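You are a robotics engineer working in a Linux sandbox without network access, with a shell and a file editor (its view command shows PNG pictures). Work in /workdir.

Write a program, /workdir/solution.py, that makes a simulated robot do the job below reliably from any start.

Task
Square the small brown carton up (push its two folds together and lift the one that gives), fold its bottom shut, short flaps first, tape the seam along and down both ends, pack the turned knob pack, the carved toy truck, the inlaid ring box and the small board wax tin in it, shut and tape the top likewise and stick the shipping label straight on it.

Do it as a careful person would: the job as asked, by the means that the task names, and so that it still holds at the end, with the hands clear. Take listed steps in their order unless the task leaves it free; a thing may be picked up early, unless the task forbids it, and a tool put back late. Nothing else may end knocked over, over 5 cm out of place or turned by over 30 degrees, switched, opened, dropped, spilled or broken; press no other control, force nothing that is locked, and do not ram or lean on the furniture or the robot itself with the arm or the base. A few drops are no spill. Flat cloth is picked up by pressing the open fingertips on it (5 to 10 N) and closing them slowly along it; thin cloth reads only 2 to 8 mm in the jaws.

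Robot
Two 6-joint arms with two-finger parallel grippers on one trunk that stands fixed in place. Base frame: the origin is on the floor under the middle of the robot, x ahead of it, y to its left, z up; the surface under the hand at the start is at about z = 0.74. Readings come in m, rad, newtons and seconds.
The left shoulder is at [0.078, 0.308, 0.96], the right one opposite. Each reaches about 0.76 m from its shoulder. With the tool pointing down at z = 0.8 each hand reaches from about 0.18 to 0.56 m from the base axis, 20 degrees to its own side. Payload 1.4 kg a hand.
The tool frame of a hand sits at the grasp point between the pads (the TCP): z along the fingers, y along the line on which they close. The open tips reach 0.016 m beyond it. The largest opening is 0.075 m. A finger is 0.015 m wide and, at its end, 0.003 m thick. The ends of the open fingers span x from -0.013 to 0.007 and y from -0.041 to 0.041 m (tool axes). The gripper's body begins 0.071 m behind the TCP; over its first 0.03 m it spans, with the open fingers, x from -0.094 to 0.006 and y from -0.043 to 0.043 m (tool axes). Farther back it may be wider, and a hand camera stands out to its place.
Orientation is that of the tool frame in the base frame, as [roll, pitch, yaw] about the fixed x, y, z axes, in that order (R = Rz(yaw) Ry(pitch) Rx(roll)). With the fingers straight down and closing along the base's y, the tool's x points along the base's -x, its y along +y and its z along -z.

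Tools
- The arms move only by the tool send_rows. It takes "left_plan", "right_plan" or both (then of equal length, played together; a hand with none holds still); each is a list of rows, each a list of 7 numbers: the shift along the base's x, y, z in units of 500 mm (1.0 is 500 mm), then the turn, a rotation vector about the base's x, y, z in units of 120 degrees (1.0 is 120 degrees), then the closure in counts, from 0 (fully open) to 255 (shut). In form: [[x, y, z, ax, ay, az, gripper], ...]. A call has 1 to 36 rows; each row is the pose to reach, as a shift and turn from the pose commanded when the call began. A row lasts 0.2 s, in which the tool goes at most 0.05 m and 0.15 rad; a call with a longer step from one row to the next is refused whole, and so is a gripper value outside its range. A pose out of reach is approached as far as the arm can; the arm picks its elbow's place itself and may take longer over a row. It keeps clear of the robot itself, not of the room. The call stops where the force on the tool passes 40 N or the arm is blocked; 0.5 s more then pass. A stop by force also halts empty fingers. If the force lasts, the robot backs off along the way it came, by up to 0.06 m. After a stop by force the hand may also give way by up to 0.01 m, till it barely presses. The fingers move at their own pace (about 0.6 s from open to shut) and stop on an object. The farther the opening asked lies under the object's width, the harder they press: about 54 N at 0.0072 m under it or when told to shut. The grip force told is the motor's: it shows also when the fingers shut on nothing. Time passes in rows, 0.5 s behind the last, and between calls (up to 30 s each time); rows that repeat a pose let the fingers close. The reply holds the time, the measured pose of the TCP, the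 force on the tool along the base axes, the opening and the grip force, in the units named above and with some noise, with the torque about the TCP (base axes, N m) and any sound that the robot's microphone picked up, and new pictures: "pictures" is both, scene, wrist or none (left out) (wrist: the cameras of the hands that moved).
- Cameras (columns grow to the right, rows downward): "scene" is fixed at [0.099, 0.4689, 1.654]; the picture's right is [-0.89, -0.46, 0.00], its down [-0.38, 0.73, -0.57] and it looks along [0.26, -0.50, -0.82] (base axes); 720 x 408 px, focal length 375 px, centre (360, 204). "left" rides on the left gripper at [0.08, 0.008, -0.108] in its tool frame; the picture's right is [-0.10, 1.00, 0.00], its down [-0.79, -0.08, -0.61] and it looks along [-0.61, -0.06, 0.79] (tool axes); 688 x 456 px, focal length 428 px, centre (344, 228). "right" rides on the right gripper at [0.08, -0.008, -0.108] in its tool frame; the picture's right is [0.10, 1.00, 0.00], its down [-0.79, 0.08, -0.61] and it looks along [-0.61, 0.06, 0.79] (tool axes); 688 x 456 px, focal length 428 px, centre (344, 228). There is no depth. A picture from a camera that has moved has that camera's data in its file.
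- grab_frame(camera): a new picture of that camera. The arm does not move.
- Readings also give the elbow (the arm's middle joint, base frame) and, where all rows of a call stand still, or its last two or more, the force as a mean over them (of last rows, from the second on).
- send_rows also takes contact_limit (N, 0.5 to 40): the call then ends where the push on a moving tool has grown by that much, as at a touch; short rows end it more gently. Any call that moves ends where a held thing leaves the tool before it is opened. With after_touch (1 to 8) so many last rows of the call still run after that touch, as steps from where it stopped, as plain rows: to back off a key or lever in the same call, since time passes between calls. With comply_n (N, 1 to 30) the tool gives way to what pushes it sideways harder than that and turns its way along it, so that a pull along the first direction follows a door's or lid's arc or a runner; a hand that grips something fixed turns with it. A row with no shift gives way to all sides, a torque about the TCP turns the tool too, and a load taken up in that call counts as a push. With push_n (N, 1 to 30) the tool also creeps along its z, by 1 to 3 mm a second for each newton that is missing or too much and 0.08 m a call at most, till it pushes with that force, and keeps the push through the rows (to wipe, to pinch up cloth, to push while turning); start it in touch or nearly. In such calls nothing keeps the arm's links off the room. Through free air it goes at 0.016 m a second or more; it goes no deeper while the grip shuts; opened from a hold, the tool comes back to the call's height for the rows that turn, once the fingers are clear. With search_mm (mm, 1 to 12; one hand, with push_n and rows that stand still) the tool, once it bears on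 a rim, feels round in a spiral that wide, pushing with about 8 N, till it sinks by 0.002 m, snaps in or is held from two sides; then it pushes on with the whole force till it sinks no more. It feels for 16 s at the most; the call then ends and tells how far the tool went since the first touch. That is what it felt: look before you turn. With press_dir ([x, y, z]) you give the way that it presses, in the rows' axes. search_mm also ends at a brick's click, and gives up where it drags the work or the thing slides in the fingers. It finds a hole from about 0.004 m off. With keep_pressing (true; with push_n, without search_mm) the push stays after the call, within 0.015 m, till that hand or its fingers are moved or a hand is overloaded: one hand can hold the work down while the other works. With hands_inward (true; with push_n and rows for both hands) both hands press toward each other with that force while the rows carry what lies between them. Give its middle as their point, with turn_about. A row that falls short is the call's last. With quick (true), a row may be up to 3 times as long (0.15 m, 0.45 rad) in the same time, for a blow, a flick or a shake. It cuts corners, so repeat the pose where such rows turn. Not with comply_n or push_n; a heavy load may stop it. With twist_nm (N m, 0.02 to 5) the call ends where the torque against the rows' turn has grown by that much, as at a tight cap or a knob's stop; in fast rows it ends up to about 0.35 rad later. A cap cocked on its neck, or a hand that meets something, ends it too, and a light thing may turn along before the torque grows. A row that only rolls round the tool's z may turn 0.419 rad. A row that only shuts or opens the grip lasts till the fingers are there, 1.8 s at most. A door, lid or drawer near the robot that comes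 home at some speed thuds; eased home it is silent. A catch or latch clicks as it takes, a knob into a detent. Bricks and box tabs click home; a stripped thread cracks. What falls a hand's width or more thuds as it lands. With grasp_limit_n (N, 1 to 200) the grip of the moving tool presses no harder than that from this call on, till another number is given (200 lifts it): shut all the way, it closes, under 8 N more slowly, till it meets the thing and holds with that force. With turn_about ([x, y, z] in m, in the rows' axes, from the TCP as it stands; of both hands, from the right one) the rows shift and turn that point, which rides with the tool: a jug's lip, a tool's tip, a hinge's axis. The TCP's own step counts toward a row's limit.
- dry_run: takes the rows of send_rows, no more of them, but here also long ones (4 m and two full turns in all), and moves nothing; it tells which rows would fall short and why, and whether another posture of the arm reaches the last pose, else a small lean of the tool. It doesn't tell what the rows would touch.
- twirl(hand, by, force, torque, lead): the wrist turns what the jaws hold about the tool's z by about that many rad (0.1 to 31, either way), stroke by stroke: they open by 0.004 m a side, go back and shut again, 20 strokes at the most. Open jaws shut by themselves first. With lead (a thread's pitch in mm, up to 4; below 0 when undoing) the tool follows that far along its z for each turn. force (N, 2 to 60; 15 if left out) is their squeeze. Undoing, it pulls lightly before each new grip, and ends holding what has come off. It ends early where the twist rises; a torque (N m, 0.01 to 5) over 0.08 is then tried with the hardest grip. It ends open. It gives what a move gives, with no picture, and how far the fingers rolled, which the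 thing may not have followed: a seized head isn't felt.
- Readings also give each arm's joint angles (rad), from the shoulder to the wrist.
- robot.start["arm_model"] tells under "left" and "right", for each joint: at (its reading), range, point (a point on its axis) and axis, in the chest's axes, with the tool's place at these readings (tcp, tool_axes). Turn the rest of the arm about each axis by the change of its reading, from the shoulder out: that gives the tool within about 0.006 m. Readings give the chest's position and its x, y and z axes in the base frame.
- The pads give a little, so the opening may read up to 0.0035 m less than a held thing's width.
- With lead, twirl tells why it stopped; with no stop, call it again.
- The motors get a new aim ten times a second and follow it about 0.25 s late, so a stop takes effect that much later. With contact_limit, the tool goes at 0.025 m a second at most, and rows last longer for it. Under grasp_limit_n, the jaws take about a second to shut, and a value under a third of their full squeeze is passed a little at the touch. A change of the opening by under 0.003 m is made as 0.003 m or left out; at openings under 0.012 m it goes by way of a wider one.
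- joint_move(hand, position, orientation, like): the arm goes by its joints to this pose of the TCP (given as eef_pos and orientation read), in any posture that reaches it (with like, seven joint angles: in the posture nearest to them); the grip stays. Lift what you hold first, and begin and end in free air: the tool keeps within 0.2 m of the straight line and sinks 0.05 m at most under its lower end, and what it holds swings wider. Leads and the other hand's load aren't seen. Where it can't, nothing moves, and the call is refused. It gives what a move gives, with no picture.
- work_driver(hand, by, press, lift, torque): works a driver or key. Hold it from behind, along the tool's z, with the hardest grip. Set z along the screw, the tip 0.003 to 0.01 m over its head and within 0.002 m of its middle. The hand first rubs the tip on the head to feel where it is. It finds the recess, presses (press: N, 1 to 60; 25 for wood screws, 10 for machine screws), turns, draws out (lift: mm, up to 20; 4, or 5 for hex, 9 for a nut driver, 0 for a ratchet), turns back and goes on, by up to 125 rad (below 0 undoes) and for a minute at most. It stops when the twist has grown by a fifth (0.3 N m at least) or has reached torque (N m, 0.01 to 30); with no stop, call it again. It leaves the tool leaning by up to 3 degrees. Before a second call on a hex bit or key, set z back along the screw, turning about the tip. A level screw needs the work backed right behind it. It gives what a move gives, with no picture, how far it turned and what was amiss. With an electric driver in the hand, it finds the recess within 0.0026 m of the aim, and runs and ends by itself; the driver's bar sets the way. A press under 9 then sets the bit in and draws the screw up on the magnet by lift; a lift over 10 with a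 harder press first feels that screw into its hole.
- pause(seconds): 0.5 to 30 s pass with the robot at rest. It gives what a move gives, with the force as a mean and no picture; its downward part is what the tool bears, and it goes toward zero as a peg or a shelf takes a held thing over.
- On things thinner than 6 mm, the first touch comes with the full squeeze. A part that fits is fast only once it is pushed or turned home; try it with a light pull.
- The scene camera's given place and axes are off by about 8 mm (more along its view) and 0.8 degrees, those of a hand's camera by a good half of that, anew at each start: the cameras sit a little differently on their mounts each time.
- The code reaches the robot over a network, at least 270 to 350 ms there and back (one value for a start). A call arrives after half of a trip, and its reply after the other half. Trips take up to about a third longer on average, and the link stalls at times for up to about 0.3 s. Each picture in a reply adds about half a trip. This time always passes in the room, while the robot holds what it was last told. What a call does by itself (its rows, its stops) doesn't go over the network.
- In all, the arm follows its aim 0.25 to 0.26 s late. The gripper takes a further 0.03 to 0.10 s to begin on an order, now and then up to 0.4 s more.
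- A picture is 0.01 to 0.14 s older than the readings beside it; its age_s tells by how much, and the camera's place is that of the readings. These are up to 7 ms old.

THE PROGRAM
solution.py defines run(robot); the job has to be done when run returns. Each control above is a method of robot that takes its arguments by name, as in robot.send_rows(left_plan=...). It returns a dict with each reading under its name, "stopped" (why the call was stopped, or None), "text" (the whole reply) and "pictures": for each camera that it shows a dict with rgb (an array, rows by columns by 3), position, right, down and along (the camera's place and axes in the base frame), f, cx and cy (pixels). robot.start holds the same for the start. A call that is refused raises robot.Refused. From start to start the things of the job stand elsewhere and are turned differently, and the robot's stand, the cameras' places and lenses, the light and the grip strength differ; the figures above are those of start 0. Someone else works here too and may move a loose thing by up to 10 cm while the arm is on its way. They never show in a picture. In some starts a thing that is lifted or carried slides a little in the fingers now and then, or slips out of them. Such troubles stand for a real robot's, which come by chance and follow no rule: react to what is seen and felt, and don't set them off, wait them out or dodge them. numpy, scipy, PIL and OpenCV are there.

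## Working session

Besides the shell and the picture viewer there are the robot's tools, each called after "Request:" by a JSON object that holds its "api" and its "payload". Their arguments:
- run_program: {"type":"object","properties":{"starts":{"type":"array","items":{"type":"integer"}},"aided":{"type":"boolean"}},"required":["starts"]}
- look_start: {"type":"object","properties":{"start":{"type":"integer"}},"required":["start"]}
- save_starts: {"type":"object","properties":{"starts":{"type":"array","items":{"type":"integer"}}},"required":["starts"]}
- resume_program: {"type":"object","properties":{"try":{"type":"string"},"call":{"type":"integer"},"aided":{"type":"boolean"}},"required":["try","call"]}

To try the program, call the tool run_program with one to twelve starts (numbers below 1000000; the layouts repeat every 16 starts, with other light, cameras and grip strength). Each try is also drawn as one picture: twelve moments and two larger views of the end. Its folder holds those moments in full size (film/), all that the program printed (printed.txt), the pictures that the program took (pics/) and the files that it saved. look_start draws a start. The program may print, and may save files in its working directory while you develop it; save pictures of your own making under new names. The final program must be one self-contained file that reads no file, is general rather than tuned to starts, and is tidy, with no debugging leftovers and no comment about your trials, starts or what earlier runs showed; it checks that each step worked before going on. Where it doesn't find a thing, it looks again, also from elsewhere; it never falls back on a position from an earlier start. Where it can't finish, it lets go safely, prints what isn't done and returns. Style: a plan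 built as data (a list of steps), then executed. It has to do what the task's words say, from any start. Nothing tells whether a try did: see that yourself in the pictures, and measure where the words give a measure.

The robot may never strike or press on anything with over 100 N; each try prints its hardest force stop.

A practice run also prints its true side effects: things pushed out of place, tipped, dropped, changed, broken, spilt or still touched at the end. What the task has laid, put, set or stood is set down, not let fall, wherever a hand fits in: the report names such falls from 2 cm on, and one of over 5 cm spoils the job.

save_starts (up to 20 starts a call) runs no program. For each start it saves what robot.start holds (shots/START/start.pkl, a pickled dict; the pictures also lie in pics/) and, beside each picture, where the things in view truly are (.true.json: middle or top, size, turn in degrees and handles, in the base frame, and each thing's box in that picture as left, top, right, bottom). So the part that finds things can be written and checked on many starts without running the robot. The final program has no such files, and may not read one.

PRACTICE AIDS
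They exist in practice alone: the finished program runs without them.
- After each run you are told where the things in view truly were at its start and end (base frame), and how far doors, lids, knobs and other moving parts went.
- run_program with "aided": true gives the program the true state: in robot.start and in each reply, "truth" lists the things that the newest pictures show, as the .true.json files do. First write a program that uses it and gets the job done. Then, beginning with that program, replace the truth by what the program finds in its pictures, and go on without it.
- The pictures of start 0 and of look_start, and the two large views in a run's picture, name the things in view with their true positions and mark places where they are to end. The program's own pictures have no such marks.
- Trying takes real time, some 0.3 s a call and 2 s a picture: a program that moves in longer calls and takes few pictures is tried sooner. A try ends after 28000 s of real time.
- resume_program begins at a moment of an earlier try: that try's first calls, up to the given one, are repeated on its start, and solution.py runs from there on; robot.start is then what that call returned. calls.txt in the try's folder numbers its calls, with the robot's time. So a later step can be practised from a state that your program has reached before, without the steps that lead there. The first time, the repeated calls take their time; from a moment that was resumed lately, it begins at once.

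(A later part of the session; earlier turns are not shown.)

```bash
cd /workdir; python3 -c "
from PIL import Image
im=Image.open('shots/10/pics/000_scene.png'); im.crop((380,0,720,408)).resize((1190,1428),Image.LANCZOS).save('pics/a.png')
"; python3 -c "
import json
for t in json.load(open('shots/10/pics/000_scene.true.json'))['things']: print(t)
"
```

```text
{'name': 'small brown carton', 'centre': [0.448, -0.163, 0.742], 'size': [0.22, 0.101, 0.004], 'yaw': 2.0, 'tilt': 0, 'foot_top_z': [0.74, 0.743], 'box': [272, 282, 398, 332]}
{'name': 'turned knob pack', 'centre': [0.471, 0.086, 0.758], 'size': [0.08, 0.048, 0.036], 'yaw': -10.0, 'tilt': 0, 'foot_top_z': [0.74, 0.776], 'box': [273, 155, 323, 194]}
{'name': 'small brown carton inside', 'top': [0.45, -0.208, 0.818], 'size': [0.208, 0.138], 'yaw': 2.0}
{'name': 'carved toy truck', 'centre': [0.35, 0.192, 0.759], 'size': [0.092, 0.044, 0.038], 'yaw': -113.0, 'tilt': 0, 'foot_top_z': [0.74, 0.778], 'box': [198, 147, 227, 183]}
{'name': 'inlaid ring box', 'centre': [0.432, 0.17, 0.759], 'size': [0.052, 0.052, 0.038], 'yaw': 179.0, 'tilt': 0, 'foot_top_z': [0.74, 0.778]}
{'name': 'small board wax tin', 'centre': [0.433, 0.332, 0.755], 'size': [0.056, 0.056, 0.03], 'yaw': -27.0, 'tilt': 0, 'foot_top_z': [0.74, 0.77]}
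{'name': 'shipping label', 'centre': [0.592, 0.081, 0.815], 'size': [0.076, 0.114, 0.0], 'yaw': -125.0, 'tilt': 0, 'foot_top_z': [0.814, 0.816], 'box': [323, 118, 390, 145]}
{'name': 'small brown carton left wall', 'centre': [0.413, -0.165, 0.748], 'moves': 'turns', 'axis': [0.04, -1.0, 0.0], 'pivot': [0.488, -0.161, 0.749], 'now': 2.0, 'shut_open': [90.0, 0.0], 'box': [273, 243, 393, 329]}
{'name': 'small brown carton left top flap', 'centre': [0.409, -0.08, 0.748], 'handles': [[0.408, -0.05, 0.748]], 'moves': 'turns', 'axis': [-1.0, -0.04, -0.03], 'pivot': [0.411, -0.118, 0.748], 'now': 0.0, 'shut_open': [90.0, 0.0], 'box': [254, 216, 357, 282]}
{'name': 'small brown carton left bottom flap', 'centre': [0.416, -0.249, 0.748], 'handles': [[0.441, -0.278, 0.749]], 'moves': 'turns', 'axis': [1.0, 0.04, 0.03], 'pivot': [0.415, -0.211, 0.748], 'now': 0.0, 'shut_open': [90.0, 0.0], 'box': [305, 283, 422, 369]}
{'name': 'small brown carton front top flap', 'centre': [0.444, -0.074, 0.742], 'handles': [[0.443, -0.045, 0.742]], 'moves': 'turns', 'axis': [1.0, 0.04, 0.0], 'pivot': [0.446, -0.112, 0.742], 'now': 0.0, 'shut_open': [90.0, 0.0], 'box': [253, 217, 358, 282]}
{'name': 'small brown carton front bottom flap', 'centre': [0.451, -0.252, 0.742], 'handles': [[0.417, -0.283, 0.742]], 'moves': 'turns', 'axis': [-1.0, -0.04, 0.0], 'pivot': [0.45, -0.214, 0.742], 'now': 0.0, 'shut_open': [90.0, 0.0], 'box': [307, 286, 462, 373]}
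{'name': 'label feeder', 'centre': [0.613, 0.066, 0.777], 'size': [0.12, 0.118, 0.075], 'yaw': -125.0, 'tilt': 0, 'foot_top_z': [0.74, 0.815], 'box': [336, 114, 405, 187]}
{'name': 'red tape gun', 'centre': [0.459, -0.375, 0.769], 'size': [0.307, 0.125, 0.058], 'yaw': 2.0, 'tilt': 0, 'foot_top_z': [0.74, 0.798], 'handles': [[0.366, -0.396, 0.769]], 'box': [384, 307, 570, 408]}
{'name': 'small brown carton back wall', 'centre': [0.597, -0.157, 0.751], 'moves': 'turns', 'axis': [0.04, -1.0, 0.0], 'pivot': [0.707, -0.152, 0.749], 'now': 178.0, 'shut_open': [90.0, 0.0], 'box': [357, 196, 506, 285]}
{'name': 'small brown carton back top flap', 'centre': [0.594, -0.068, 0.751], 'handles': [[0.592, -0.038, 0.751]], 'moves': 'turns', 'axis': [-1.0, -0.04, 0.0], 'pivot': [0.595, -0.106, 0.751], 'now': 0.0, 'shut_open': [90.0, 0.0], 'box': [336, 173, 463, 241]}
```

View /workdir/pics/a.png

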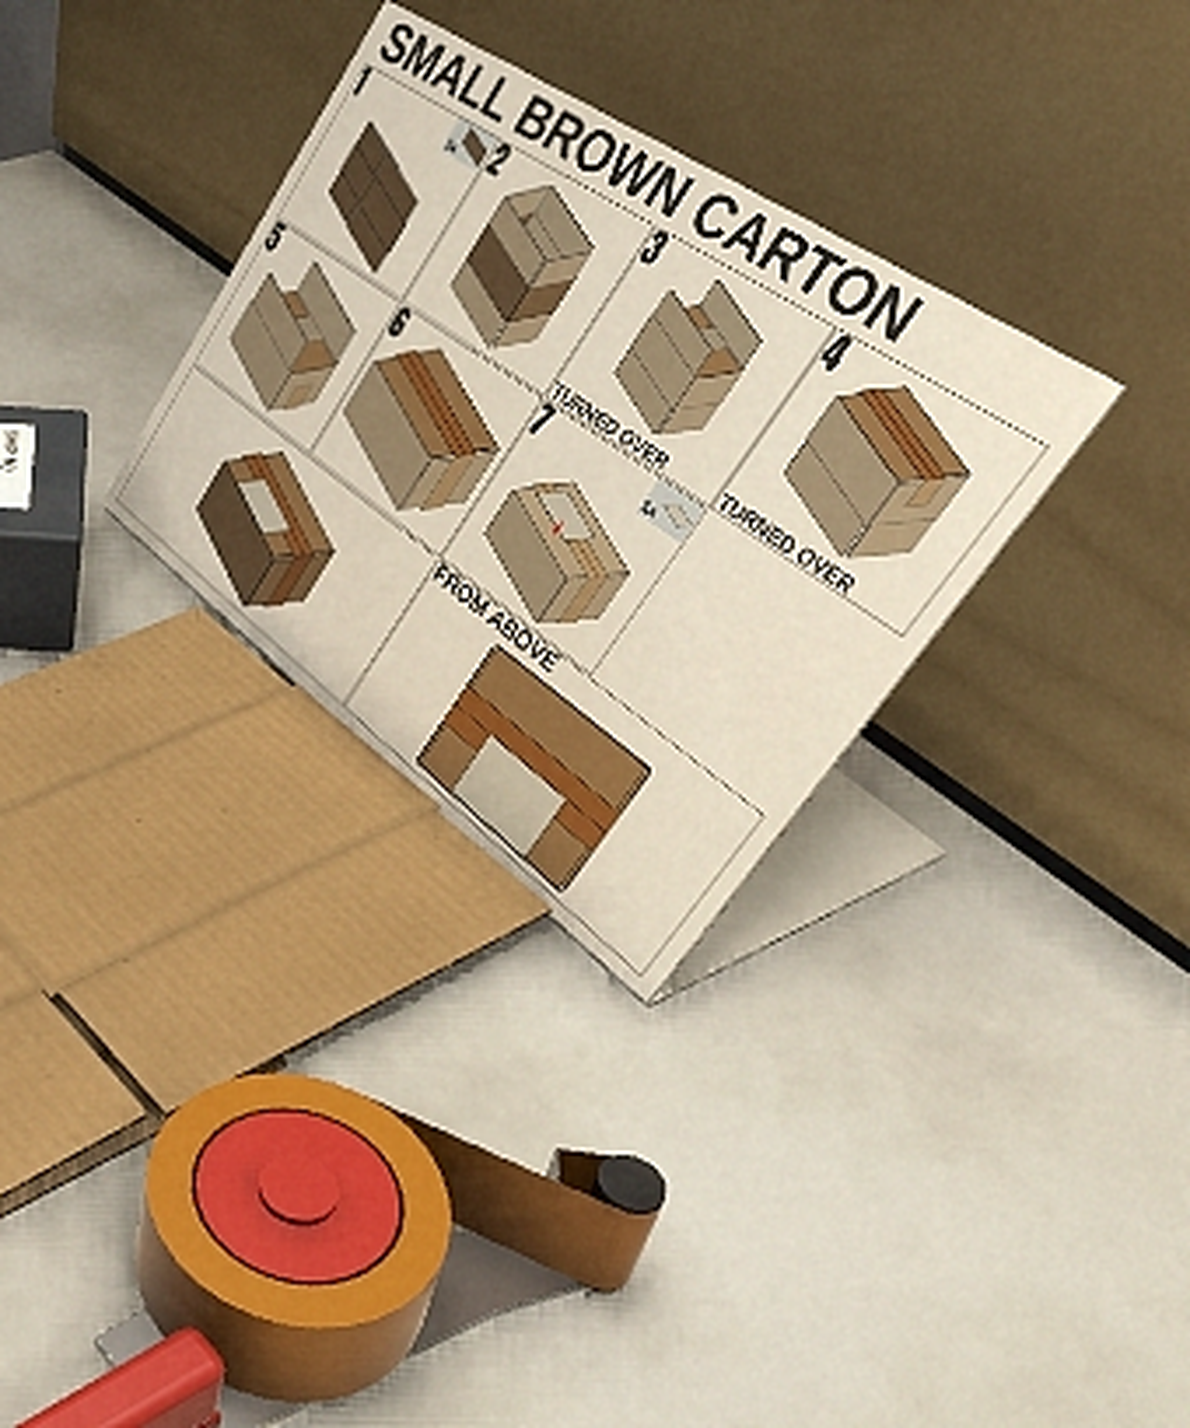

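Request:
{"api": "look_start", "payload": {"start": 7}}

```text
time_s: 0.0
left_eef_pos: [0.2613, 0.4631, 1.0007]
left_orientation: [3.126, 0.0, -3.138]
left_wrist_force: [0.8, -0.2, 0.2]
left_wrist_torque: [0.03, -0.01, -0.01]
left_finger_gap: 0.075
left_grip_force: 0.0
left_joint angles: [-0.579, 0.08, 0.0, 1.66, 1.393, 1.585, -0.574]
left_elbow: [0.0941, 0.322, 1.223]
right_eef_pos: [0.252, -0.1024, 1.0202]
right_orientation: [3.129, -0.002, -3.136]
right_wrist_force: [-0.4, 0.1, -0.6]
right_wrist_torque: [0.0, 0.03, 0.01]
right_finger_gap: 0.075
right_grip_force: 0.1
right_joint angles: [0.693, 0.14, 0.0, 1.515, 1.478, 1.56, 0.688]
right_elbow: [0.1039, -0.2641, 1.221]
chest position: [0.0, 0.0, 0.96]
chest axes: [[1.0, 0.0004, 0.0], [-0.0004, 1.0, 0.0], [0.0, 0.0, 1.0]]
pictures: runs/002_start7/pics/000_scene.png, runs/002_start7/pics/000_right.png, runs/002_start7/pics/000_left.png
```

```bash
cd /workdir; python3 -c "
import json,pickle,numpy as np
for i in range(16):
    T={}
    for c in ['scene','left','right']:
        for t in json.load(open(f'shots/{i}/pics/000_{c}.true.json'))['things']:
            T[t['name']]=t
    print(i, [(n.replace('small brown carton','c'),t.get('top',t.get('centre')),t.get('yaw')) for n,t in T.items() if 'inside' in n or 'wall' in n or 'leaflet' in n or 'gun' in n])
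"; ls pics; ls
```

```text
0 [('c inside', [0.461, -0.222, 0.818], -89.0), ('c left wall', [0.505, -0.186, 0.748], None), ('c back wall', [0.509, -0.371, 0.751], None)]
1 [('c inside', [0.322, -0.208, 0.818], -95.0), ('c left wall', [0.37, -0.177, 0.748], None), ('c back wall', [0.352, -0.362, 0.751], None), ('carton leaflet', [0.714, -0.252, 0.873], -86.0)]
2 [('c inside', [0.483, -0.236, 0.818], -116.0), ('c left wall', [0.538, -0.224, 0.748], None), ('c back wall', [0.458, -0.39, 0.751], None)]
3 [('c inside', [0.262, -0.26, 0.818], -66.0), ('c left wall', [0.288, -0.209, 0.748], None), ('c back wall', [0.364, -0.378, 0.751], None), ('carton leaflet', [0.665, -0.323, 0.873], -87.0)]
4 [('c inside', [0.513, -0.194, 0.818], -120.0), ('c back wall', [0.475, -0.346, 0.751], None), ('c left wall', [0.569, -0.186, 0.748], None)]
5 [('c inside', [0.321, -0.202, 0.818], -100.0), ('c left wall', [0.371, -0.176, 0.748], None), ('c back wall', [0.338, -0.358, 0.751], None)]
6 [('c inside', [0.393, -0.168, 0.818], -28.0), ('c left wall', [0.383, -0.113, 0.748], None), ('c back wall', [0.547, -0.198, 0.751], None)]
7 [('c inside', [0.38, -0.148, 0.818], -75.0), ('c left wall', [0.414, -0.102, 0.748], None), ('c back wall', [0.463, -0.28, 0.751], None)]
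8 [('c inside', [0.437, -0.109, 0.818], -98.0), ('c back wall', [0.461, -0.264, 0.751], None), ('c left wall', [0.486, -0.08, 0.748], None)]
9 [('c inside', [0.419, -0.129, 0.818], -95.0), ('c left wall', [0.467, -0.098, 0.748], None), ('c back wall', [0.45, -0.283, 0.751], None)]
10 [('c inside', [0.45, -0.208, 0.818], 2.0), ('c left wall', [0.413, -0.165, 0.748], None), ('red tape gun', [0.459, -0.375, 0.769], 2.0), ('c back wall', [0.597, -0.157, 0.751], None)]
11 [('c inside', [0.275, -0.224, 0.818], -85.0), ('c left wall', [0.317, -0.185, 0.748], None), ('c back wall', [0.332, -0.37, 0.751], None)]
12 [('c inside', [0.361, -0.237, 0.818], -1.0), ('c left wall', [0.327, -0.192, 0.748], None), ('c back wall', [0.512, -0.195, 0.751], None), ('red tape gun', [0.429, -0.498, 0.769], 14.0)]
13 [('c inside', [0.375, -0.207, 0.818], -73.0), ('c left wall', [0.408, -0.161, 0.748], None), ('c back wall', [0.461, -0.338, 0.751], None)]
14 [('c inside', [0.278, -0.102, 0.818], -58.0), ('c left wall', [0.298, -0.048, 0.748], None), ('c back wall', [0.395, -0.206, 0.751], None)]
15 [('c inside', [0.393, -0.082, 0.818], -100.0), ('c left wall', [0.443, -0.055, 0.748], None), ('c back wall', [0.412, -0.237, 0.751], None)]
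a.png
all0.png
all1.png
pics
runs
shots
start0
```

View /workdir/runs/002_start7/pics/000_scene.png

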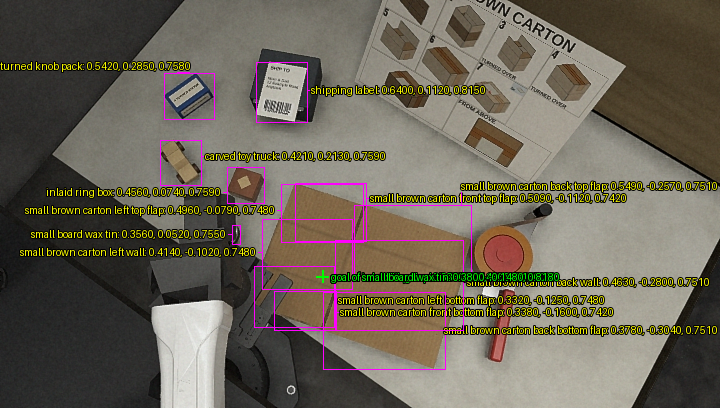

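```bash
mkdir -p /workdir/src /workdir/tools; cd /workdir; cat > src/base0.py <<'EOF'
import math, time, pickle
import numpy as np
import cv2
from scipy.spatial.transform import Rotation as Rot

TABLE = 0.74
DOWN = np.array([[-1., 0, 0], [0, 1, 0], [0, 0, -1]])
def V(*a): return np.array(a, float)
def rotv(v): return Rot.from_rotvec(v).as_matrix()
def Rx(a): return rotv([a, 0, 0])
def Ry(a): return rotv([0, a, 0])
def Rz(a): return rotv([0, 0, a])
def logR(R): return Rot.from_matrix(R).as_rotvec()
def unit(v): return np.asarray(v, float) / np.linalg.norm(v)
rad = math.radians
deg = math.degrees

class Kin:
    def __init__(s, m, chest):
        ix = [0, 1, 3, 4, 5, 6]
        s.at = np.array(m['at'])[ix]
        s.rng = np.array(m['range'])[ix]
        s.pt = np.array(m['point'])[ix] + chest
        s.ax = np.array(m['axis'])[ix]; s.ax /= np.linalg.norm(s.ax, axis=1)[:, None]
        s.tcp = np.array(m['tcp']) + chest
        u, _, vt = np.linalg.svd(np.array(m['tool_axes']).T)
        s.R0 = u @ vt
        s.K = [np.array([[0, -a[2], a[1]], [a[2], 0, -a[0]], [-a[1], a[0], 0]]) for a in s.ax]
        s.KK = [k @ k for k in s.K]
    def fk(s, q, full=False):
        R = np.eye(3); t = np.zeros(3); P = []; A = []
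        for i in range(6):
            P.append(R @ s.pt[i] + t); A.append(R @ s.ax[i])
            d = q[i] - s.at[i]
            Ri = np.eye(3) + math.sin(d) * s.K[i] + (1 - math.cos(d)) * s.KK[i]
            t = R @ (s.pt[i] - Ri @ s.pt[i]) + t; R = R @ Ri
        p = R @ s.tcp + t
        if full: return p, R @ s.R0, np.array(P), np.array(A)
        return p, R @ s.R0
    def jac(s, q):
        p, R, P, A = s.fk(q, True)
        return np.vstack([np.cross(A, p - P).T, A.T])
    def ik(s, p, R, q0=None, it=60):
        q = np.array(s.at if q0 is None else q0, float)
        for _ in range(it):
            pp, RR, P, A = s.fk(q, True)
            e = np.r_[p - pp, 0.3 * logR(R @ RR.T)]
            if np.linalg.norm(e) < 1e-4: break
            J = np.vstack([np.cross(A, pp - P).T, 0.3 * A.T])
            dq = J.T @ np.linalg.solve(J @ J.T + 1e-4 * np.eye(6), e)
            dq *= min(1, 0.4 / np.abs(dq).max())
            q = np.clip(q + dq, s.rng[:, 0], s.rng[:, 1])
        return q, np.linalg.norm(e)

class Bot:
    def __init__(s, robot):
        s.r = robot; s.last = robot.start; s.log = []
        ch = np.array(robot.start['chest position'])
        s.cmd = {h: s.pose(h) for h in ('left', 'right')}
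        s.g = {h: 0 if robot.start[h + '_finger_gap'] > 0.07 else 255 for h in s.cmd}
    def pose(s, h):
        return np.array(s.last[h + '_eef_pos']), Rot.from_euler('xyz', s.last[h + '_orientation']).as_matrix()
    def q(s, h): return np.array(s.last[h + '_joint angles'])[[0, 1, 3, 4, 5, 6]]
    def go(s, way, step=0.03, turn=0.12, hold=0, say=True, **kw):
        """way: {hand: [(p,R,g),...]} equal lengths"""
        n = len(next(iter(way.values())))
        cur = {h: (*s.cmd[h], s.g[h]) for h in way}
        rows = {h: [] for h in way}
        for k in range(n):
            tg = {h: [a if a is not None else b for a, b in zip(list(way[h][k]) + [None] * 2, cur[h])] for h in way}
            m = max(1, *[math.ceil(max(np.linalg.norm(tg[h][0] - cur[h][0]) / step, np.linalg.norm(logR(tg[h][1] @ cur[h][1].T)) / turn) - 1e-6) for h in way])
            for h in way:
                w = logR(tg[h][1] @ cur[h][1].T)
                for j in range(1, m + 1):
                    rows[h].append((cur[h][0] + (tg[h][0] - cur[h][0]) * j / m, rotv(w * j / m) @ cur[h][1], tg[h][2]))
                cur[h] = tg[h]
        for h in way: rows[h] += [rows[h][-1]] * hold
        N = len(rows[h])
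        pics = kw.pop('pictures', None)
        for a in range(0, N, 36):
            args = {}
            for h in way:
                p0, R0 = s.cmd[h]
                args[h + '_plan'] = [[*map(float, (p - p0) / 0.5), *map(float, logR(R @ R0.T) / rad(120)), int(g)] for p, R, g in rows[h][a:a + 36]]
            if pics and a + 36 >= N: args['pictures'] = pics
            s.last = s.r.send_rows(**args, **kw)
            s.log.append(s.last)
            for h in way:
                p, R, g = rows[h][a:a + 36][-1]
                s.cmd[h] = (p, R); s.g[h] = g
            if s.last['stopped']:
                print('STOPPED', s.last['stopped'])
                for h in way: s.cmd[h] = s.pose(h)
                break
        if say:
            for h in way: s.say(h)
        return s.last
    def say(s, h):
        p, R = s.pose(h)
        print(f"t={s.last['time_s']:.1f} {h} p={np.round(p,4)} err={np.round((p-s.cmd[h][0])*1000,1)} rerr={np.round(np.degrees(logR(R@s.cmd[h][1].T)),1)} F={s.last[h+'_wrist_force']} gap={s.last[h+'_finger_gap']} gf={s.last[h+'_grip_force']} q={s.q(h)}")
    def mv(s, h, p=None, R=None, g=None, **kw):
        return s.go({h: [(p, R, g)]}, **kw)
    def pic(s, cam):
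        s.last_pic = s.r.grab_frame(camera=cam)
        s.log.append(s.last_pic)
        return s.last_pic
    def truth(s, r=None):
        r = r or s.last_pic
        return {t['name'].replace('small brown ', ''): t for t in r.get('truth', [])}
    def save(s, name='log.pkl'):
        pickle.dump([s.r.start] + s.log, open(name, 'wb'))
EOF
cat > tools/mk.sh <<'EOF'
#!/bin/bash
cd /workdir; cat "$@" > solution.py; python3 -m py_compile solution.py
EOF
chmod +x tools/mk.sh
cat > src/e1.py <<'EOF'
def look(target, dist, yaw, pitch):
    # tool pose such that the camera looks at target from dist
    R = Rz(yaw) @ Ry(pitch) @ DOWN
    al = R @ unit([-0.61, 0.06, 0.79])
    c = target - al * dist
    return c - R @ V(0.08, -0.008, -0.108), R
def run(robot):
    b = Bot(robot)
    print(robot.start.keys())
    print(robot.start['truth'])
    t0=time.time()
    b.mv('right', V(0.35, -0.45, 1.0), DOWN, hold=2)
    print(b.last['text']); print(b.last.keys())
    print('real', time.time()-t0)
    r = b.pic('scene'); print(r.keys(), r['text']); print(b.truth())
    print('real', time.time()-t0)
    G = V(0.53, -0.42, 0.77)
    T = b.truth()
    if 'red tape gun' in T: G = np.array(T['red tape gun']['centre'])
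    for tg, d, yaw, pitch in [(G, 0.35, 0, 0.65), (G + V(0.11, 0, 0), 0.24, 0, 0.5), (G + V(0.11, 0, 0), 0.26, -1.2, 0), (G + V(0.11, 0, 0), 0.26, 1.0, 0), (G+V(-0.08,0,0), 0.26, 0, 0.6), (V(0.72,-0.2,0.88), 0.3, 0.2, -0.4), (V(0.42,-0.05,0.75), 0.3, 1.2, 0.0)]:
        p, R = look(tg, d, yaw, pitch)
        b.mv('right', V(*b.cmd['right'][0][:2], max(0.93, b.cmd['right'][0][2])))
        b.mv('right', V(p[0], p[1], max(p[2], 0.93)), R)
        b.mv('right', p, R, hold=2, pictures='wrist')
        print(b.truth(b.last).get('red tape gun'))
    b.pic('scene')
    print('real', time.time()-t0)
    b.save()
EOF
tools/mk.sh src/base0.py src/e1.py
```

```text
(no output)
```

Request:
{"api": "run_program", "payload": {"starts": [7], "aided": true}}

```text
start 7: the program ran to its end; ended at 45 s after 24 calls; force stops 0; side effects: none; picture: runs/003_start7/film.png
truly, at the start (base frame, m): small brown carton middle [0.423, -0.136, 0.742], turned -75.0 degrees; turned knob pack middle [0.542, 0.285, 0.758], turned -17.0 degrees; small brown carton inside top [0.38, -0.148, 0.818], turned -75.0 degrees; carved toy truck middle [0.421, 0.213, 0.759], turned -109.0 degrees; inlaid ring box middle [0.456, 0.074, 0.759], turned -75.0 degrees; small board wax tin middle [0.356, 0.052, 0.755], turned -132.0 degrees; shipping label middle [0.64, 0.112, 0.815], turned -67.0 degrees; small brown carton left bottom flap middle [0.332, -0.125, 0.748], turned to 0.0 degrees (shut 90.0, open 0.0); small brown carton front bottom flap middle [0.338, -0.16, 0.742], turned to 0.0 degrees (shut 90.0, open 0.0); small brown carton left wall middle [0.414, -0.102, 0.748], turned to 2.0 degrees (shut 90.0, open 0.0); small brown carton back bottom flap middle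 [0.378, -0.304, 0.751], turned to 0.0 degrees (shut 90.0, open 0.0); small brown carton left top flap middle [0.496, -0.079, 0.748], turned to 0.0 degrees (shut 90.0, open 0.0); small brown carton front top flap middle [0.509, -0.112, 0.742], turned to 0.0 degrees (shut 90.0, open 0.0); small brown carton back wall middle [0.463, -0.28, 0.751], turned to 178.0 degrees (shut 90.0, open 0.0); small brown carton back top flap middle [0.549, -0.257, 0.751], turned to 0.0 degrees (shut 90.0, open 0.0)
truly, at the end (base frame, m): turned knob pack middle [0.542, 0.285, 0.758], turned -17.0 degrees; small brown carton inside top [0.38, -0.148, 0.818], turned -75.0 degrees; carved toy truck middle [0.421, 0.213, 0.759], turned -109.0 degrees; inlaid ring box middle [0.456, 0.074, 0.759], turned -75.0 degrees; small board wax tin middle [0.356, 0.052, 0.755], turned -132.0 degrees; shipping label middle [0.64, 0.112, 0.815], turned -67.0 degrees; small brown carton left bottom flap middle [0.332, -0.125, 0.748], turned to 0.0 degrees (shut 90.0, open 0.0); small brown carton front bottom flap middle [0.338, -0.16, 0.742], turned to 0.0 degrees (shut 90.0, open 0.0); small brown carton left wall middle [0.414, -0.102, 0.748], turned to 2.0 degrees (shut 90.0, open 0.0); small brown carton back bottom flap middle [0.378, -0.304, 0.751], turned to 0.0 degrees (shut 90.0, open 0.0); small brown carton back wall middle [0.463, -0.28, 0.751], turned to 178.0 degrees (shut 90.0, open 0.0); small brown carton left top flap middle [0.496, -0.079, 0.748], turned to 0.0 degrees (shut 90.0, open 0.0); small brown carton front top flap middle [0.509, -0.112, 0.742], turned to 0.0 degrees (shut 90.0, open 0.0); small brown carton back top flap middle [0.549, -0.257, 0.751], turned to 0.0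 degrees (shut 90.0, open 0.0)
truly, parts that move: small brown carton left bottom flap turns from 90 (shut) to 0 (open) degrees: 0 at the start, 0 to 0 on the way, 0 at the end; small brown carton front bottom flap turns from 90 (shut) to 0 (open) degrees: 0 at the start, 0 to 0 on the way, 0 at the end; small brown carton left wall turns from 90 (shut) to 0 (open) degrees: 2 at the start, 2 to 2 on the way, 2 at the end; small brown carton back bottom flap turns from 90 (shut) to 0 (open) degrees: 0 at the start, 0 to 0 on the way, 0 at the end; small brown carton left top flap turns from 90 (shut) to 0 (open) degrees: 0 at the start, 0 to 0 on the way, 0 at the end; small brown carton front top flap turns from 90 (shut) to 0 (open) degrees: 0 at the start, 0 to 0 on the way, 0 at the end; small brown carton back wall turns from 90 (shut) to 0 (open) degrees: 178 at the start, 178 to 178 on the way, 178 at the end; small brown carton back top flap turns from 90 (shut) to 0 (open) degrees: 0 at the start, 0 to 0 on the way, 0 at the end
7]
t=24.8 right p=[ 0.4419 -0.505   0.9458] err=[-212.    -2.7   15.8] rerr=[ 28.9 -18.7  -0.2] F=[-3.7, 4.5, -1.9] gap=0.075 gf=0.0 q=[-0.627  0.667  1.087  1.422  0.97  -1.634]
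t=26.6 right p=[ 0.4445 -0.5077  0.8873] err=[-209.4   -5.4   20.9] rerr=[ 28.7 -19.   -0.1] F=[0.8, -0.2, 2.4] gap=0.075 gf=0.2 q=[-0.628  0.691  1.279  1.201  0.97  -1.635]
{'name': 'red tape gun', 'centre': [0.58, -0.432, 0.769], 'size': [0.307, 0.125, 0.058], 'yaw': 19.0, 'tilt': 0, 'foot_top_z': [0.74, 0.798], 'handles': [[0.498, -0.479, 0.769]]}
t=28.2 right p=[ 0.4414 -0.5051  0.9365] err=[-212.5   -2.8    6.5] rerr=[ 29.7 -17.7  -0.6] F=[-0.8, 0.9, -1.5] gap=0.075 gf=0.0 q=[-0.627  0.691  1.086  1.422  0.97  -1.634]
t=31.1 right p=[ 0.2825 -0.4462  0.9435] err=[-207.6   -6.6   13.5] rerr=[  0.  -35.4  -0. ] F=[2.4, -1.6, 1.1] gap=0.075 gf=0.0 q=[-0.506  0.117  1.843  1.166  1.564 -0.506]
t=32.7 right p=[ 0.2801 -0.4451  0.9121] err=[-210.    -5.5   18.3] rerr=[ -0.2 -35.6   0. ] F=[-0.4, -0.5, 0.5] gap=0.075 gf=0.2 q=[-0.506  0.127  1.958  1.035  1.562 -0.508]
{'name': 'red tape gun', 'centre': [0.58, -0.432, 0.769], 'size': [0.307, 0.125, 0.058], 'yaw': 19.0, 'tilt': 0, 'foot_top_z': [0.74, 0.798], 'handles': [[0.498, -0.479, 0.769]]}
t=34.1 right p=[ 0.278  -0.4436  0.938 ] err=[-212.1   -4.     8. ] rerr=[  0.5 -34.4  -0.1] F=[-0.8, 0.1, -1.5] gap=0.075 gf=0.0 q=[-0.506  0.119  1.868  1.161  1.562 -0.506]
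t=36.7 right p=[ 0.369  -0.2445  0.9733] err=[-210.7   -5.9   14.6] rerr=[  6.9 -33.7   0.2] F=[1.1, -1.0, 1.1] gap=0.075 gf=0.0 q=[ 0.162 -0.524  2.527  0.136  1.534 -0.021]
t=38.1 right p=[ 0.3689 -0.2443  0.9731] err=[-210.8   -5.7   14.4] rerr=[  7.  -33.7   0.3] F=[2.2, -0.8, 1.4] gap=0.075 gf=0.0 q=[ 0.162 -0.524  2.529  0.136  1.534 -0.023]
{'name': 'red tape gun', 'centre': [0.58, -0.432, 0.769], 'size': [0.307, 0.125, 0.058], 'yaw': 19.0, 'tilt': 0, 'foot_top_z': [0.74, 0.798], 'handles': [[0.498, -0.479, 0.769]]}
t=39.4 right p=[ 0.3689 -0.2443  0.9731] err=[-210.8   -5.7   14.4] rerr=[  7.  -33.7   0.3] F=[1.7, -1.1, 0.7] gap=0.075 gf=0.0 q=[ 0.162 -0.524  2.529  0.136  1.534 -0.023]
t=42.1 right p=[ 0.1817 -0.1562  0.9418] err=[-210.3   -6.6   11.8] rerr=[ 32.3 -12.8  -0.6] F=[-1.0, -1.2, -1.5] gap=0.075 gf=0.0 q=[ 0.731 -0.735  2.505  0.817  1.318 -0.382]
t=43.7 right p=[ 0.1822 -0.1549  0.8964] err=[-209.8   -5.3   17.4] rerr=[ 32.3 -12.8  -0.7] F=[-0.8, -1.2, 0.7] gap=0.075 gf=0.0 q=[ 0.737 -0.716  2.679  0.62   1.321 -0.38 ]
None
real 30.18644905090332
```

```bash
cd /workdir; ls -R runs/003_start7; cat runs/003_start7/calls.txt | cut -c1-250; head -c 7000 runs/003_start7/printed.txt | cut -c1-400
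```

```text
runs/003_start7:
calls.txt
film
film.png
log.pkl
pics
printed.txt
solution.py

runs/003_start7/film:
00_0s.png
01_4s.png
02_11s.png
03_11s.png
04_17s.png
05_25s.png
06_31s.png
07_37s.png
08_42s.png
09_42s.png
10_44s.png
11_45s.png

runs/003_start7/pics:
000_left.json
000_left.png
000_right.json
000_right.png
000_scene.json
000_scene.png
002_scene.json
002_scene.png
005_right.json
005_right.png
009_right.json
009_right.png
013_right.json
013_right.png
017_right.json
017_right.png
021_right.json
021_right.png
025_right.json
025_right.png
029_right.json
029_right.png
030_scene.json
030_scene.png
1 3.7 s send_rows
2 4.1 s grab_frame
3 5.3 s send_rows
4 6.3 s send_rows
5 7.8 s send_rows
6 8.9 s send_rows
7 10.6 s send_rows
8 12.3 s send_rows
9 13.7 s send_rows
10 16.7 s send_rows
11 18.6 s send_rows
12 20.1 s send_rows
13 24.8 s send_rows
14 26.6 s send_rows
15 28.2 s send_rows
16 31.1 s send_rows
17 32.7 s send_rows
18 34.1 s send_rows
19 36.7 s send_rows
20 38.1 s send_rows
21 39.4 s send_rows
22 42.1 s send_rows
23 43.7 s send_rows
24 44.2 s grab_frame
dict_keys(['stopped', 'text', 'time_s', 'left_eef_pos', 'left_orientation', 'left_wrist_force', 'left_wrist_torque', 'left_finger_gap', 'left_grip_force', 'left_joint angles', 'left_elbow', 'right_eef_pos', 'right_orientation', 'right_wrist_force', 'right_wrist_torque', 'right_finger_gap', 'right_grip_force', 'right_joint angles', 'right_elbow', 'chest position', 'chest axes', 'truth', 'pictures',
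[{'name': 'small brown carton', 'centre': [0.423, -0.136, 0.742], 'size': [0.22, 0.101, 0.004], 'yaw': -75.0, 'tilt': 0, 'foot_top_z': [0.74, 0.743]}, {'name': 'turned knob pack', 'centre': [0.542, 0.285, 0.758], 'size': [0.08, 0.048, 0.036], 'yaw': -17.0, 'tilt': 0, 'foot_top_z': [0.74, 0.776]}, {'name': 'small brown carton inside', 'top': [0.38, -0.148, 0.818], 'size': [0.208, 0.138], 'yaw': -75
t=3.7 right p=[ 0.3491 -0.4489  1.0018] err=[-0.9  1.1  1.8] rerr=[-0.6 -0.3 -0.3] F=[-2.7, 2.4, -1.7] gap=0.075 gf=0.1 q=[-0.417  0.361  1.309  1.463  1.58  -0.412]
time_s: 3.7
left_eef_pos: [0.2615, 0.4631, 1.0007]
left_orientation: [3.124, 0.0, -3.138]
left_wrist_force: [-0.4, 0.1, -0.6]
left_mean force: [-0.08, 0.26, 0.27]
left_wrist_torque: [0.01, 0.01, -0.04]
left_finger_gap: 0.075
left_grip_force: 0.0
left_joint angles: [-0.579, 0.08, 0.0, 1.66, 1.393, 1.585, -0.574]
left_elbow: [0.0941, 0.322, 1.223]
right_eef_pos: [0.3491, -0.4489, 1.0018]
right_orientation: [-3.131, 0.005, 3.136]
right_wrist_force: [-2.7, 2.4, -1.7]
right_mean force: [-3.79, 1.94, -2.49]
right_wrist_torque: [-0.07, -0.04, -0.07]
right_finger_gap: 0.075
right_grip_force: 0.1
right_joint angles: [-0.417, 0.361, 0.0, 1.309, 1.463, 1.58, -0.412]
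right_elbow: [0.1629, -0.346, 1.2071]
right joints allow a turn about the tool's z of: [2.618, -1.571]
chest position: [0.0, 0.0, 0.96]
chest axes: [[1.0, 0.0, 0.0], [0.0, 1.0, 0.0], [0.0, 0.0, 1.0]]
dict_keys(['stopped', 'text', 'time_s', 'left_eef_pos', 'left_orientation', 'left_wrist_force', 'left_mean force', 'left_wrist_torque', 'left_finger_gap', 'left_grip_force', 'left_joint angles', 'left_elbow', 'right_eef_pos', 'right_orientation', 'right_wrist_force', 'right_mean force', 'right_wrist_torque', 'right_finger_gap', 'right_grip_force', 'right_joint angles', 'right_elbow', "right joints
real 1.8287158012390137
dict_keys(['stopped', 'text', 'taken', 'truth', 'pictures']) taken
{'carton': {'name': 'small brown carton', 'centre': [0.423, -0.136, 0.742], 'size': [0.22, 0.101, 0.004], 'yaw': -75.0, 'tilt': 0, 'foot_top_z': [0.74, 0.743]}, 'turned knob pack': {'name': 'turned knob pack', 'centre': [0.542, 0.285, 0.758], 'size': [0.08, 0.048, 0.036], 'yaw': -17.0, 'tilt': 0, 'foot_top_z': [0.74, 0.776]}, 'carton inside': {'name': 'small brown carton inside', 'top': [0.38, -0.
```

View /workdir/runs/003_start7/film.png

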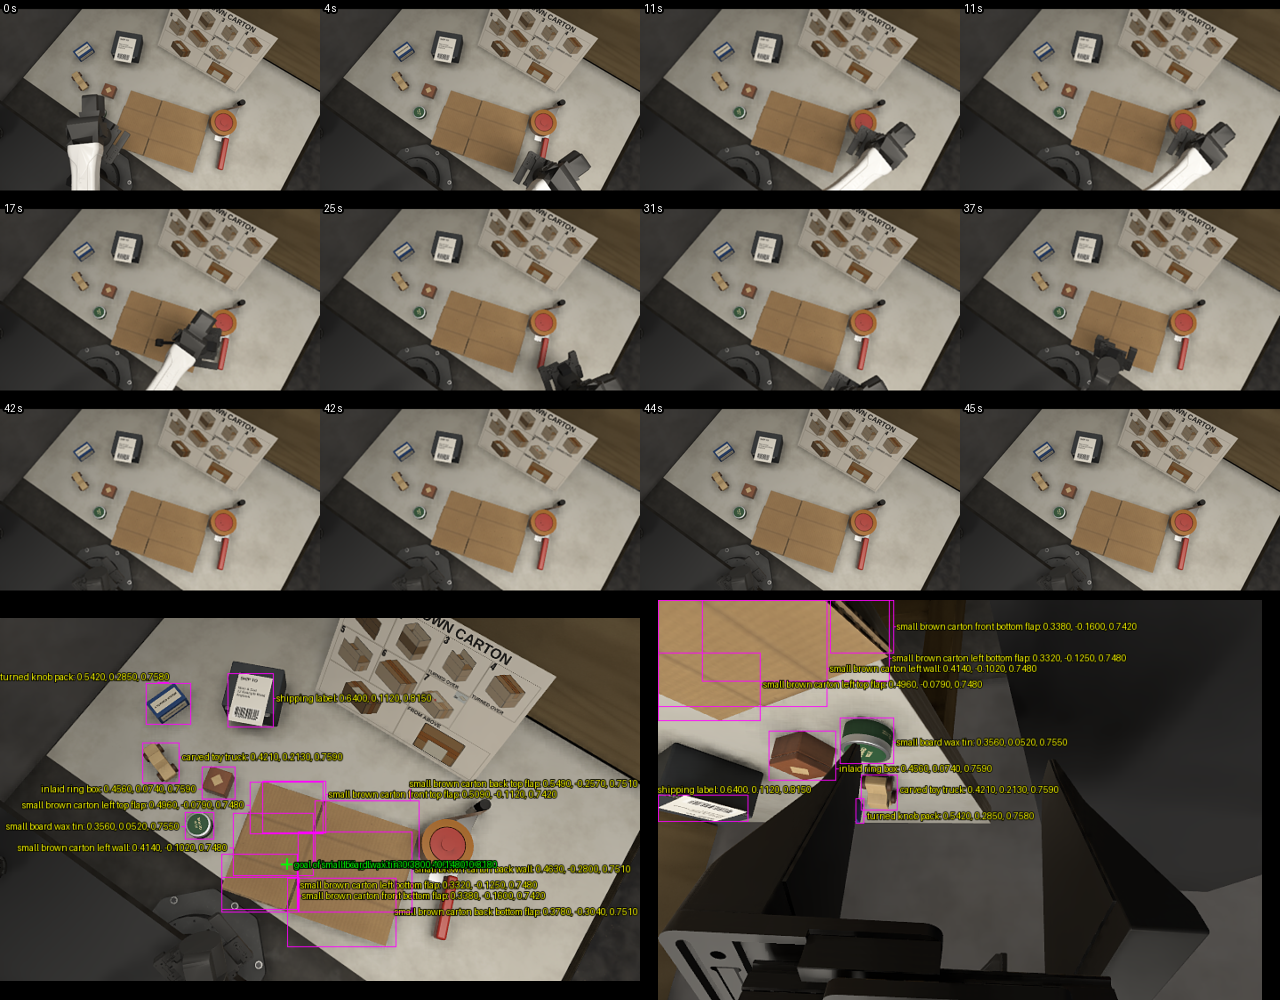

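```bash
cd /workdir; python3 -c "
import pickle
L=pickle.load(open('runs/003_start7/log.pkl','rb'))
for i,r in enumerate(L[:9]):
    print(i,[l for l in r['text'].split('\n') if not l.startswith(('left_','chest','right_w','right_f','right_g','right_el'))])
"; cat > tools/sheet.py <<'EOF'
import sys
from PIL import Image, ImageDraw
# sheet.py out cols scale files...
out, cols, sc = sys.argv[1], int(sys.argv[2]), float(sys.argv[3])
ims = [Image.open(f).convert('RGB') for f in sys.argv[4:]]
ims = [i.resize((int(i.width*sc), int(i.height*sc)), Image.LANCZOS) for i in ims]
w = max(i.width for i in ims); h = max(i.height for i in ims)
W = Image.new('RGB', (w*cols, h*((len(ims)+cols-1)//cols)))
for k, i in enumerate(ims):
    ImageDraw.Draw(i).text((3, 3), sys.argv[4+k].split('/')[-1], fill=(255, 255, 0))
    W.paste(i, (k % cols*w, k//cols*h))
W.save(out)
EOF
cd runs/003_start7/pics; python3 ../../../tools/sheet.py ../../../pics/a.png 2 1 005_right.png 009_right.png 013_right.png 017_right.png 021_right.png 025_right.png
```

```text
0 ['time_s: 0.0', 'right_eef_pos: [0.252, -0.1024, 1.0202]', 'right_orientation: [3.129, -0.002, -3.136]', 'right_joint angles: [0.693, 0.14, 0.0, 1.515, 1.478, 1.56, 0.688]']
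1 ['time_s: 3.7', 'right_eef_pos: [0.3491, -0.4489, 1.0018]', 'right_orientation: [-3.131, 0.005, 3.136]', 'right_mean force: [-3.79, 1.94, -2.49]', 'right_joint angles: [-0.417, 0.361, 0.0, 1.309, 1.463, 1.58, -0.412]', "right joints allow a turn about the tool's z of: [2.618, -1.571]"]
2 ['taken']
3 ['time_s: 5.3', 'right_eef_pos: [0.3491, -0.449, 1.0019]', 'right_orientation: [-3.131, 0.005, 3.136]', 'right_mean force: [-2.53, 1.42, -1.77]', 'right_joint angles: [-0.417, 0.361, 0.0, 1.309, 1.463, 1.58, -0.412]', "right joints allow a turn about the tool's z of: [2.618, -1.571]"]
4 ['time_s: 6.3', 'right_eef_pos: [0.3624, -0.4505, 0.9991]', 'right_orientation: [-3.14, -0.031, 3.138]', 'right_joint angles: [-0.403, 0.454, 0.0, 1.196, 1.52, 1.585, -0.401]', 'right hand out of reach, approached as far as the arm can: row 1 (row 1: joint 4 at its end (1 is at the shoulder); short by 0.013 m and 0.035 rad)', "right joints allow a turn about the tool's z of: [2.618, -1.571]"]
5 ['time_s: 7.8', 'right_eef_pos: [0.3628, -0.4505, 0.9993]', 'right_orientation: [-3.14, -0.03, 3.138]', 'right_mean force: [-3.19, 0.73, -1.75]', 'right_joint angles: [-0.403, 0.454, 0.0, 1.196, 1.52, 1.583, -0.401]', "right joints allow a turn about the tool's z of: [2.618, -1.571]"]
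6 ['time_s: 8.9', 'right_eef_pos: [0.3629, -0.4504, 0.9993]', 'right_orientation: [-3.14, -0.03, 3.14]', 'right_mean force: [-3.18, 0.5, -1.62]', 'right_joint angles: [-0.403, 0.454, 0.0, 1.196, 1.52, 1.583, -0.401]', "right joints allow a turn about the tool's z of: [2.618, -1.571]"]
7 ['time_s: 10.6', 'right_eef_pos: [0.4548, -0.4445, 0.9474]', 'right_orientation: [-3.133, 0.107, -3.142]', 'right_joint angles: [-0.328, 0.681, 0.0, 1.028, 1.33, 1.545, -0.325]', "right joints allow a turn about the tool's z of: [2.443, -1.745]"]
8 ['time_s: 12.3', 'right_eef_pos: [0.46, -0.4463, 0.8937]', 'right_orientation: [-3.127, 0.12, -3.14]', 'right_mean force: [0.57, -0.32, 0.95]', 'right_joint angles: [-0.326, 0.688, 0.0, 1.229, 1.105, 1.545, -0.326]', "right joints allow a turn about the tool's z of: [2.443, -1.745]"]
```

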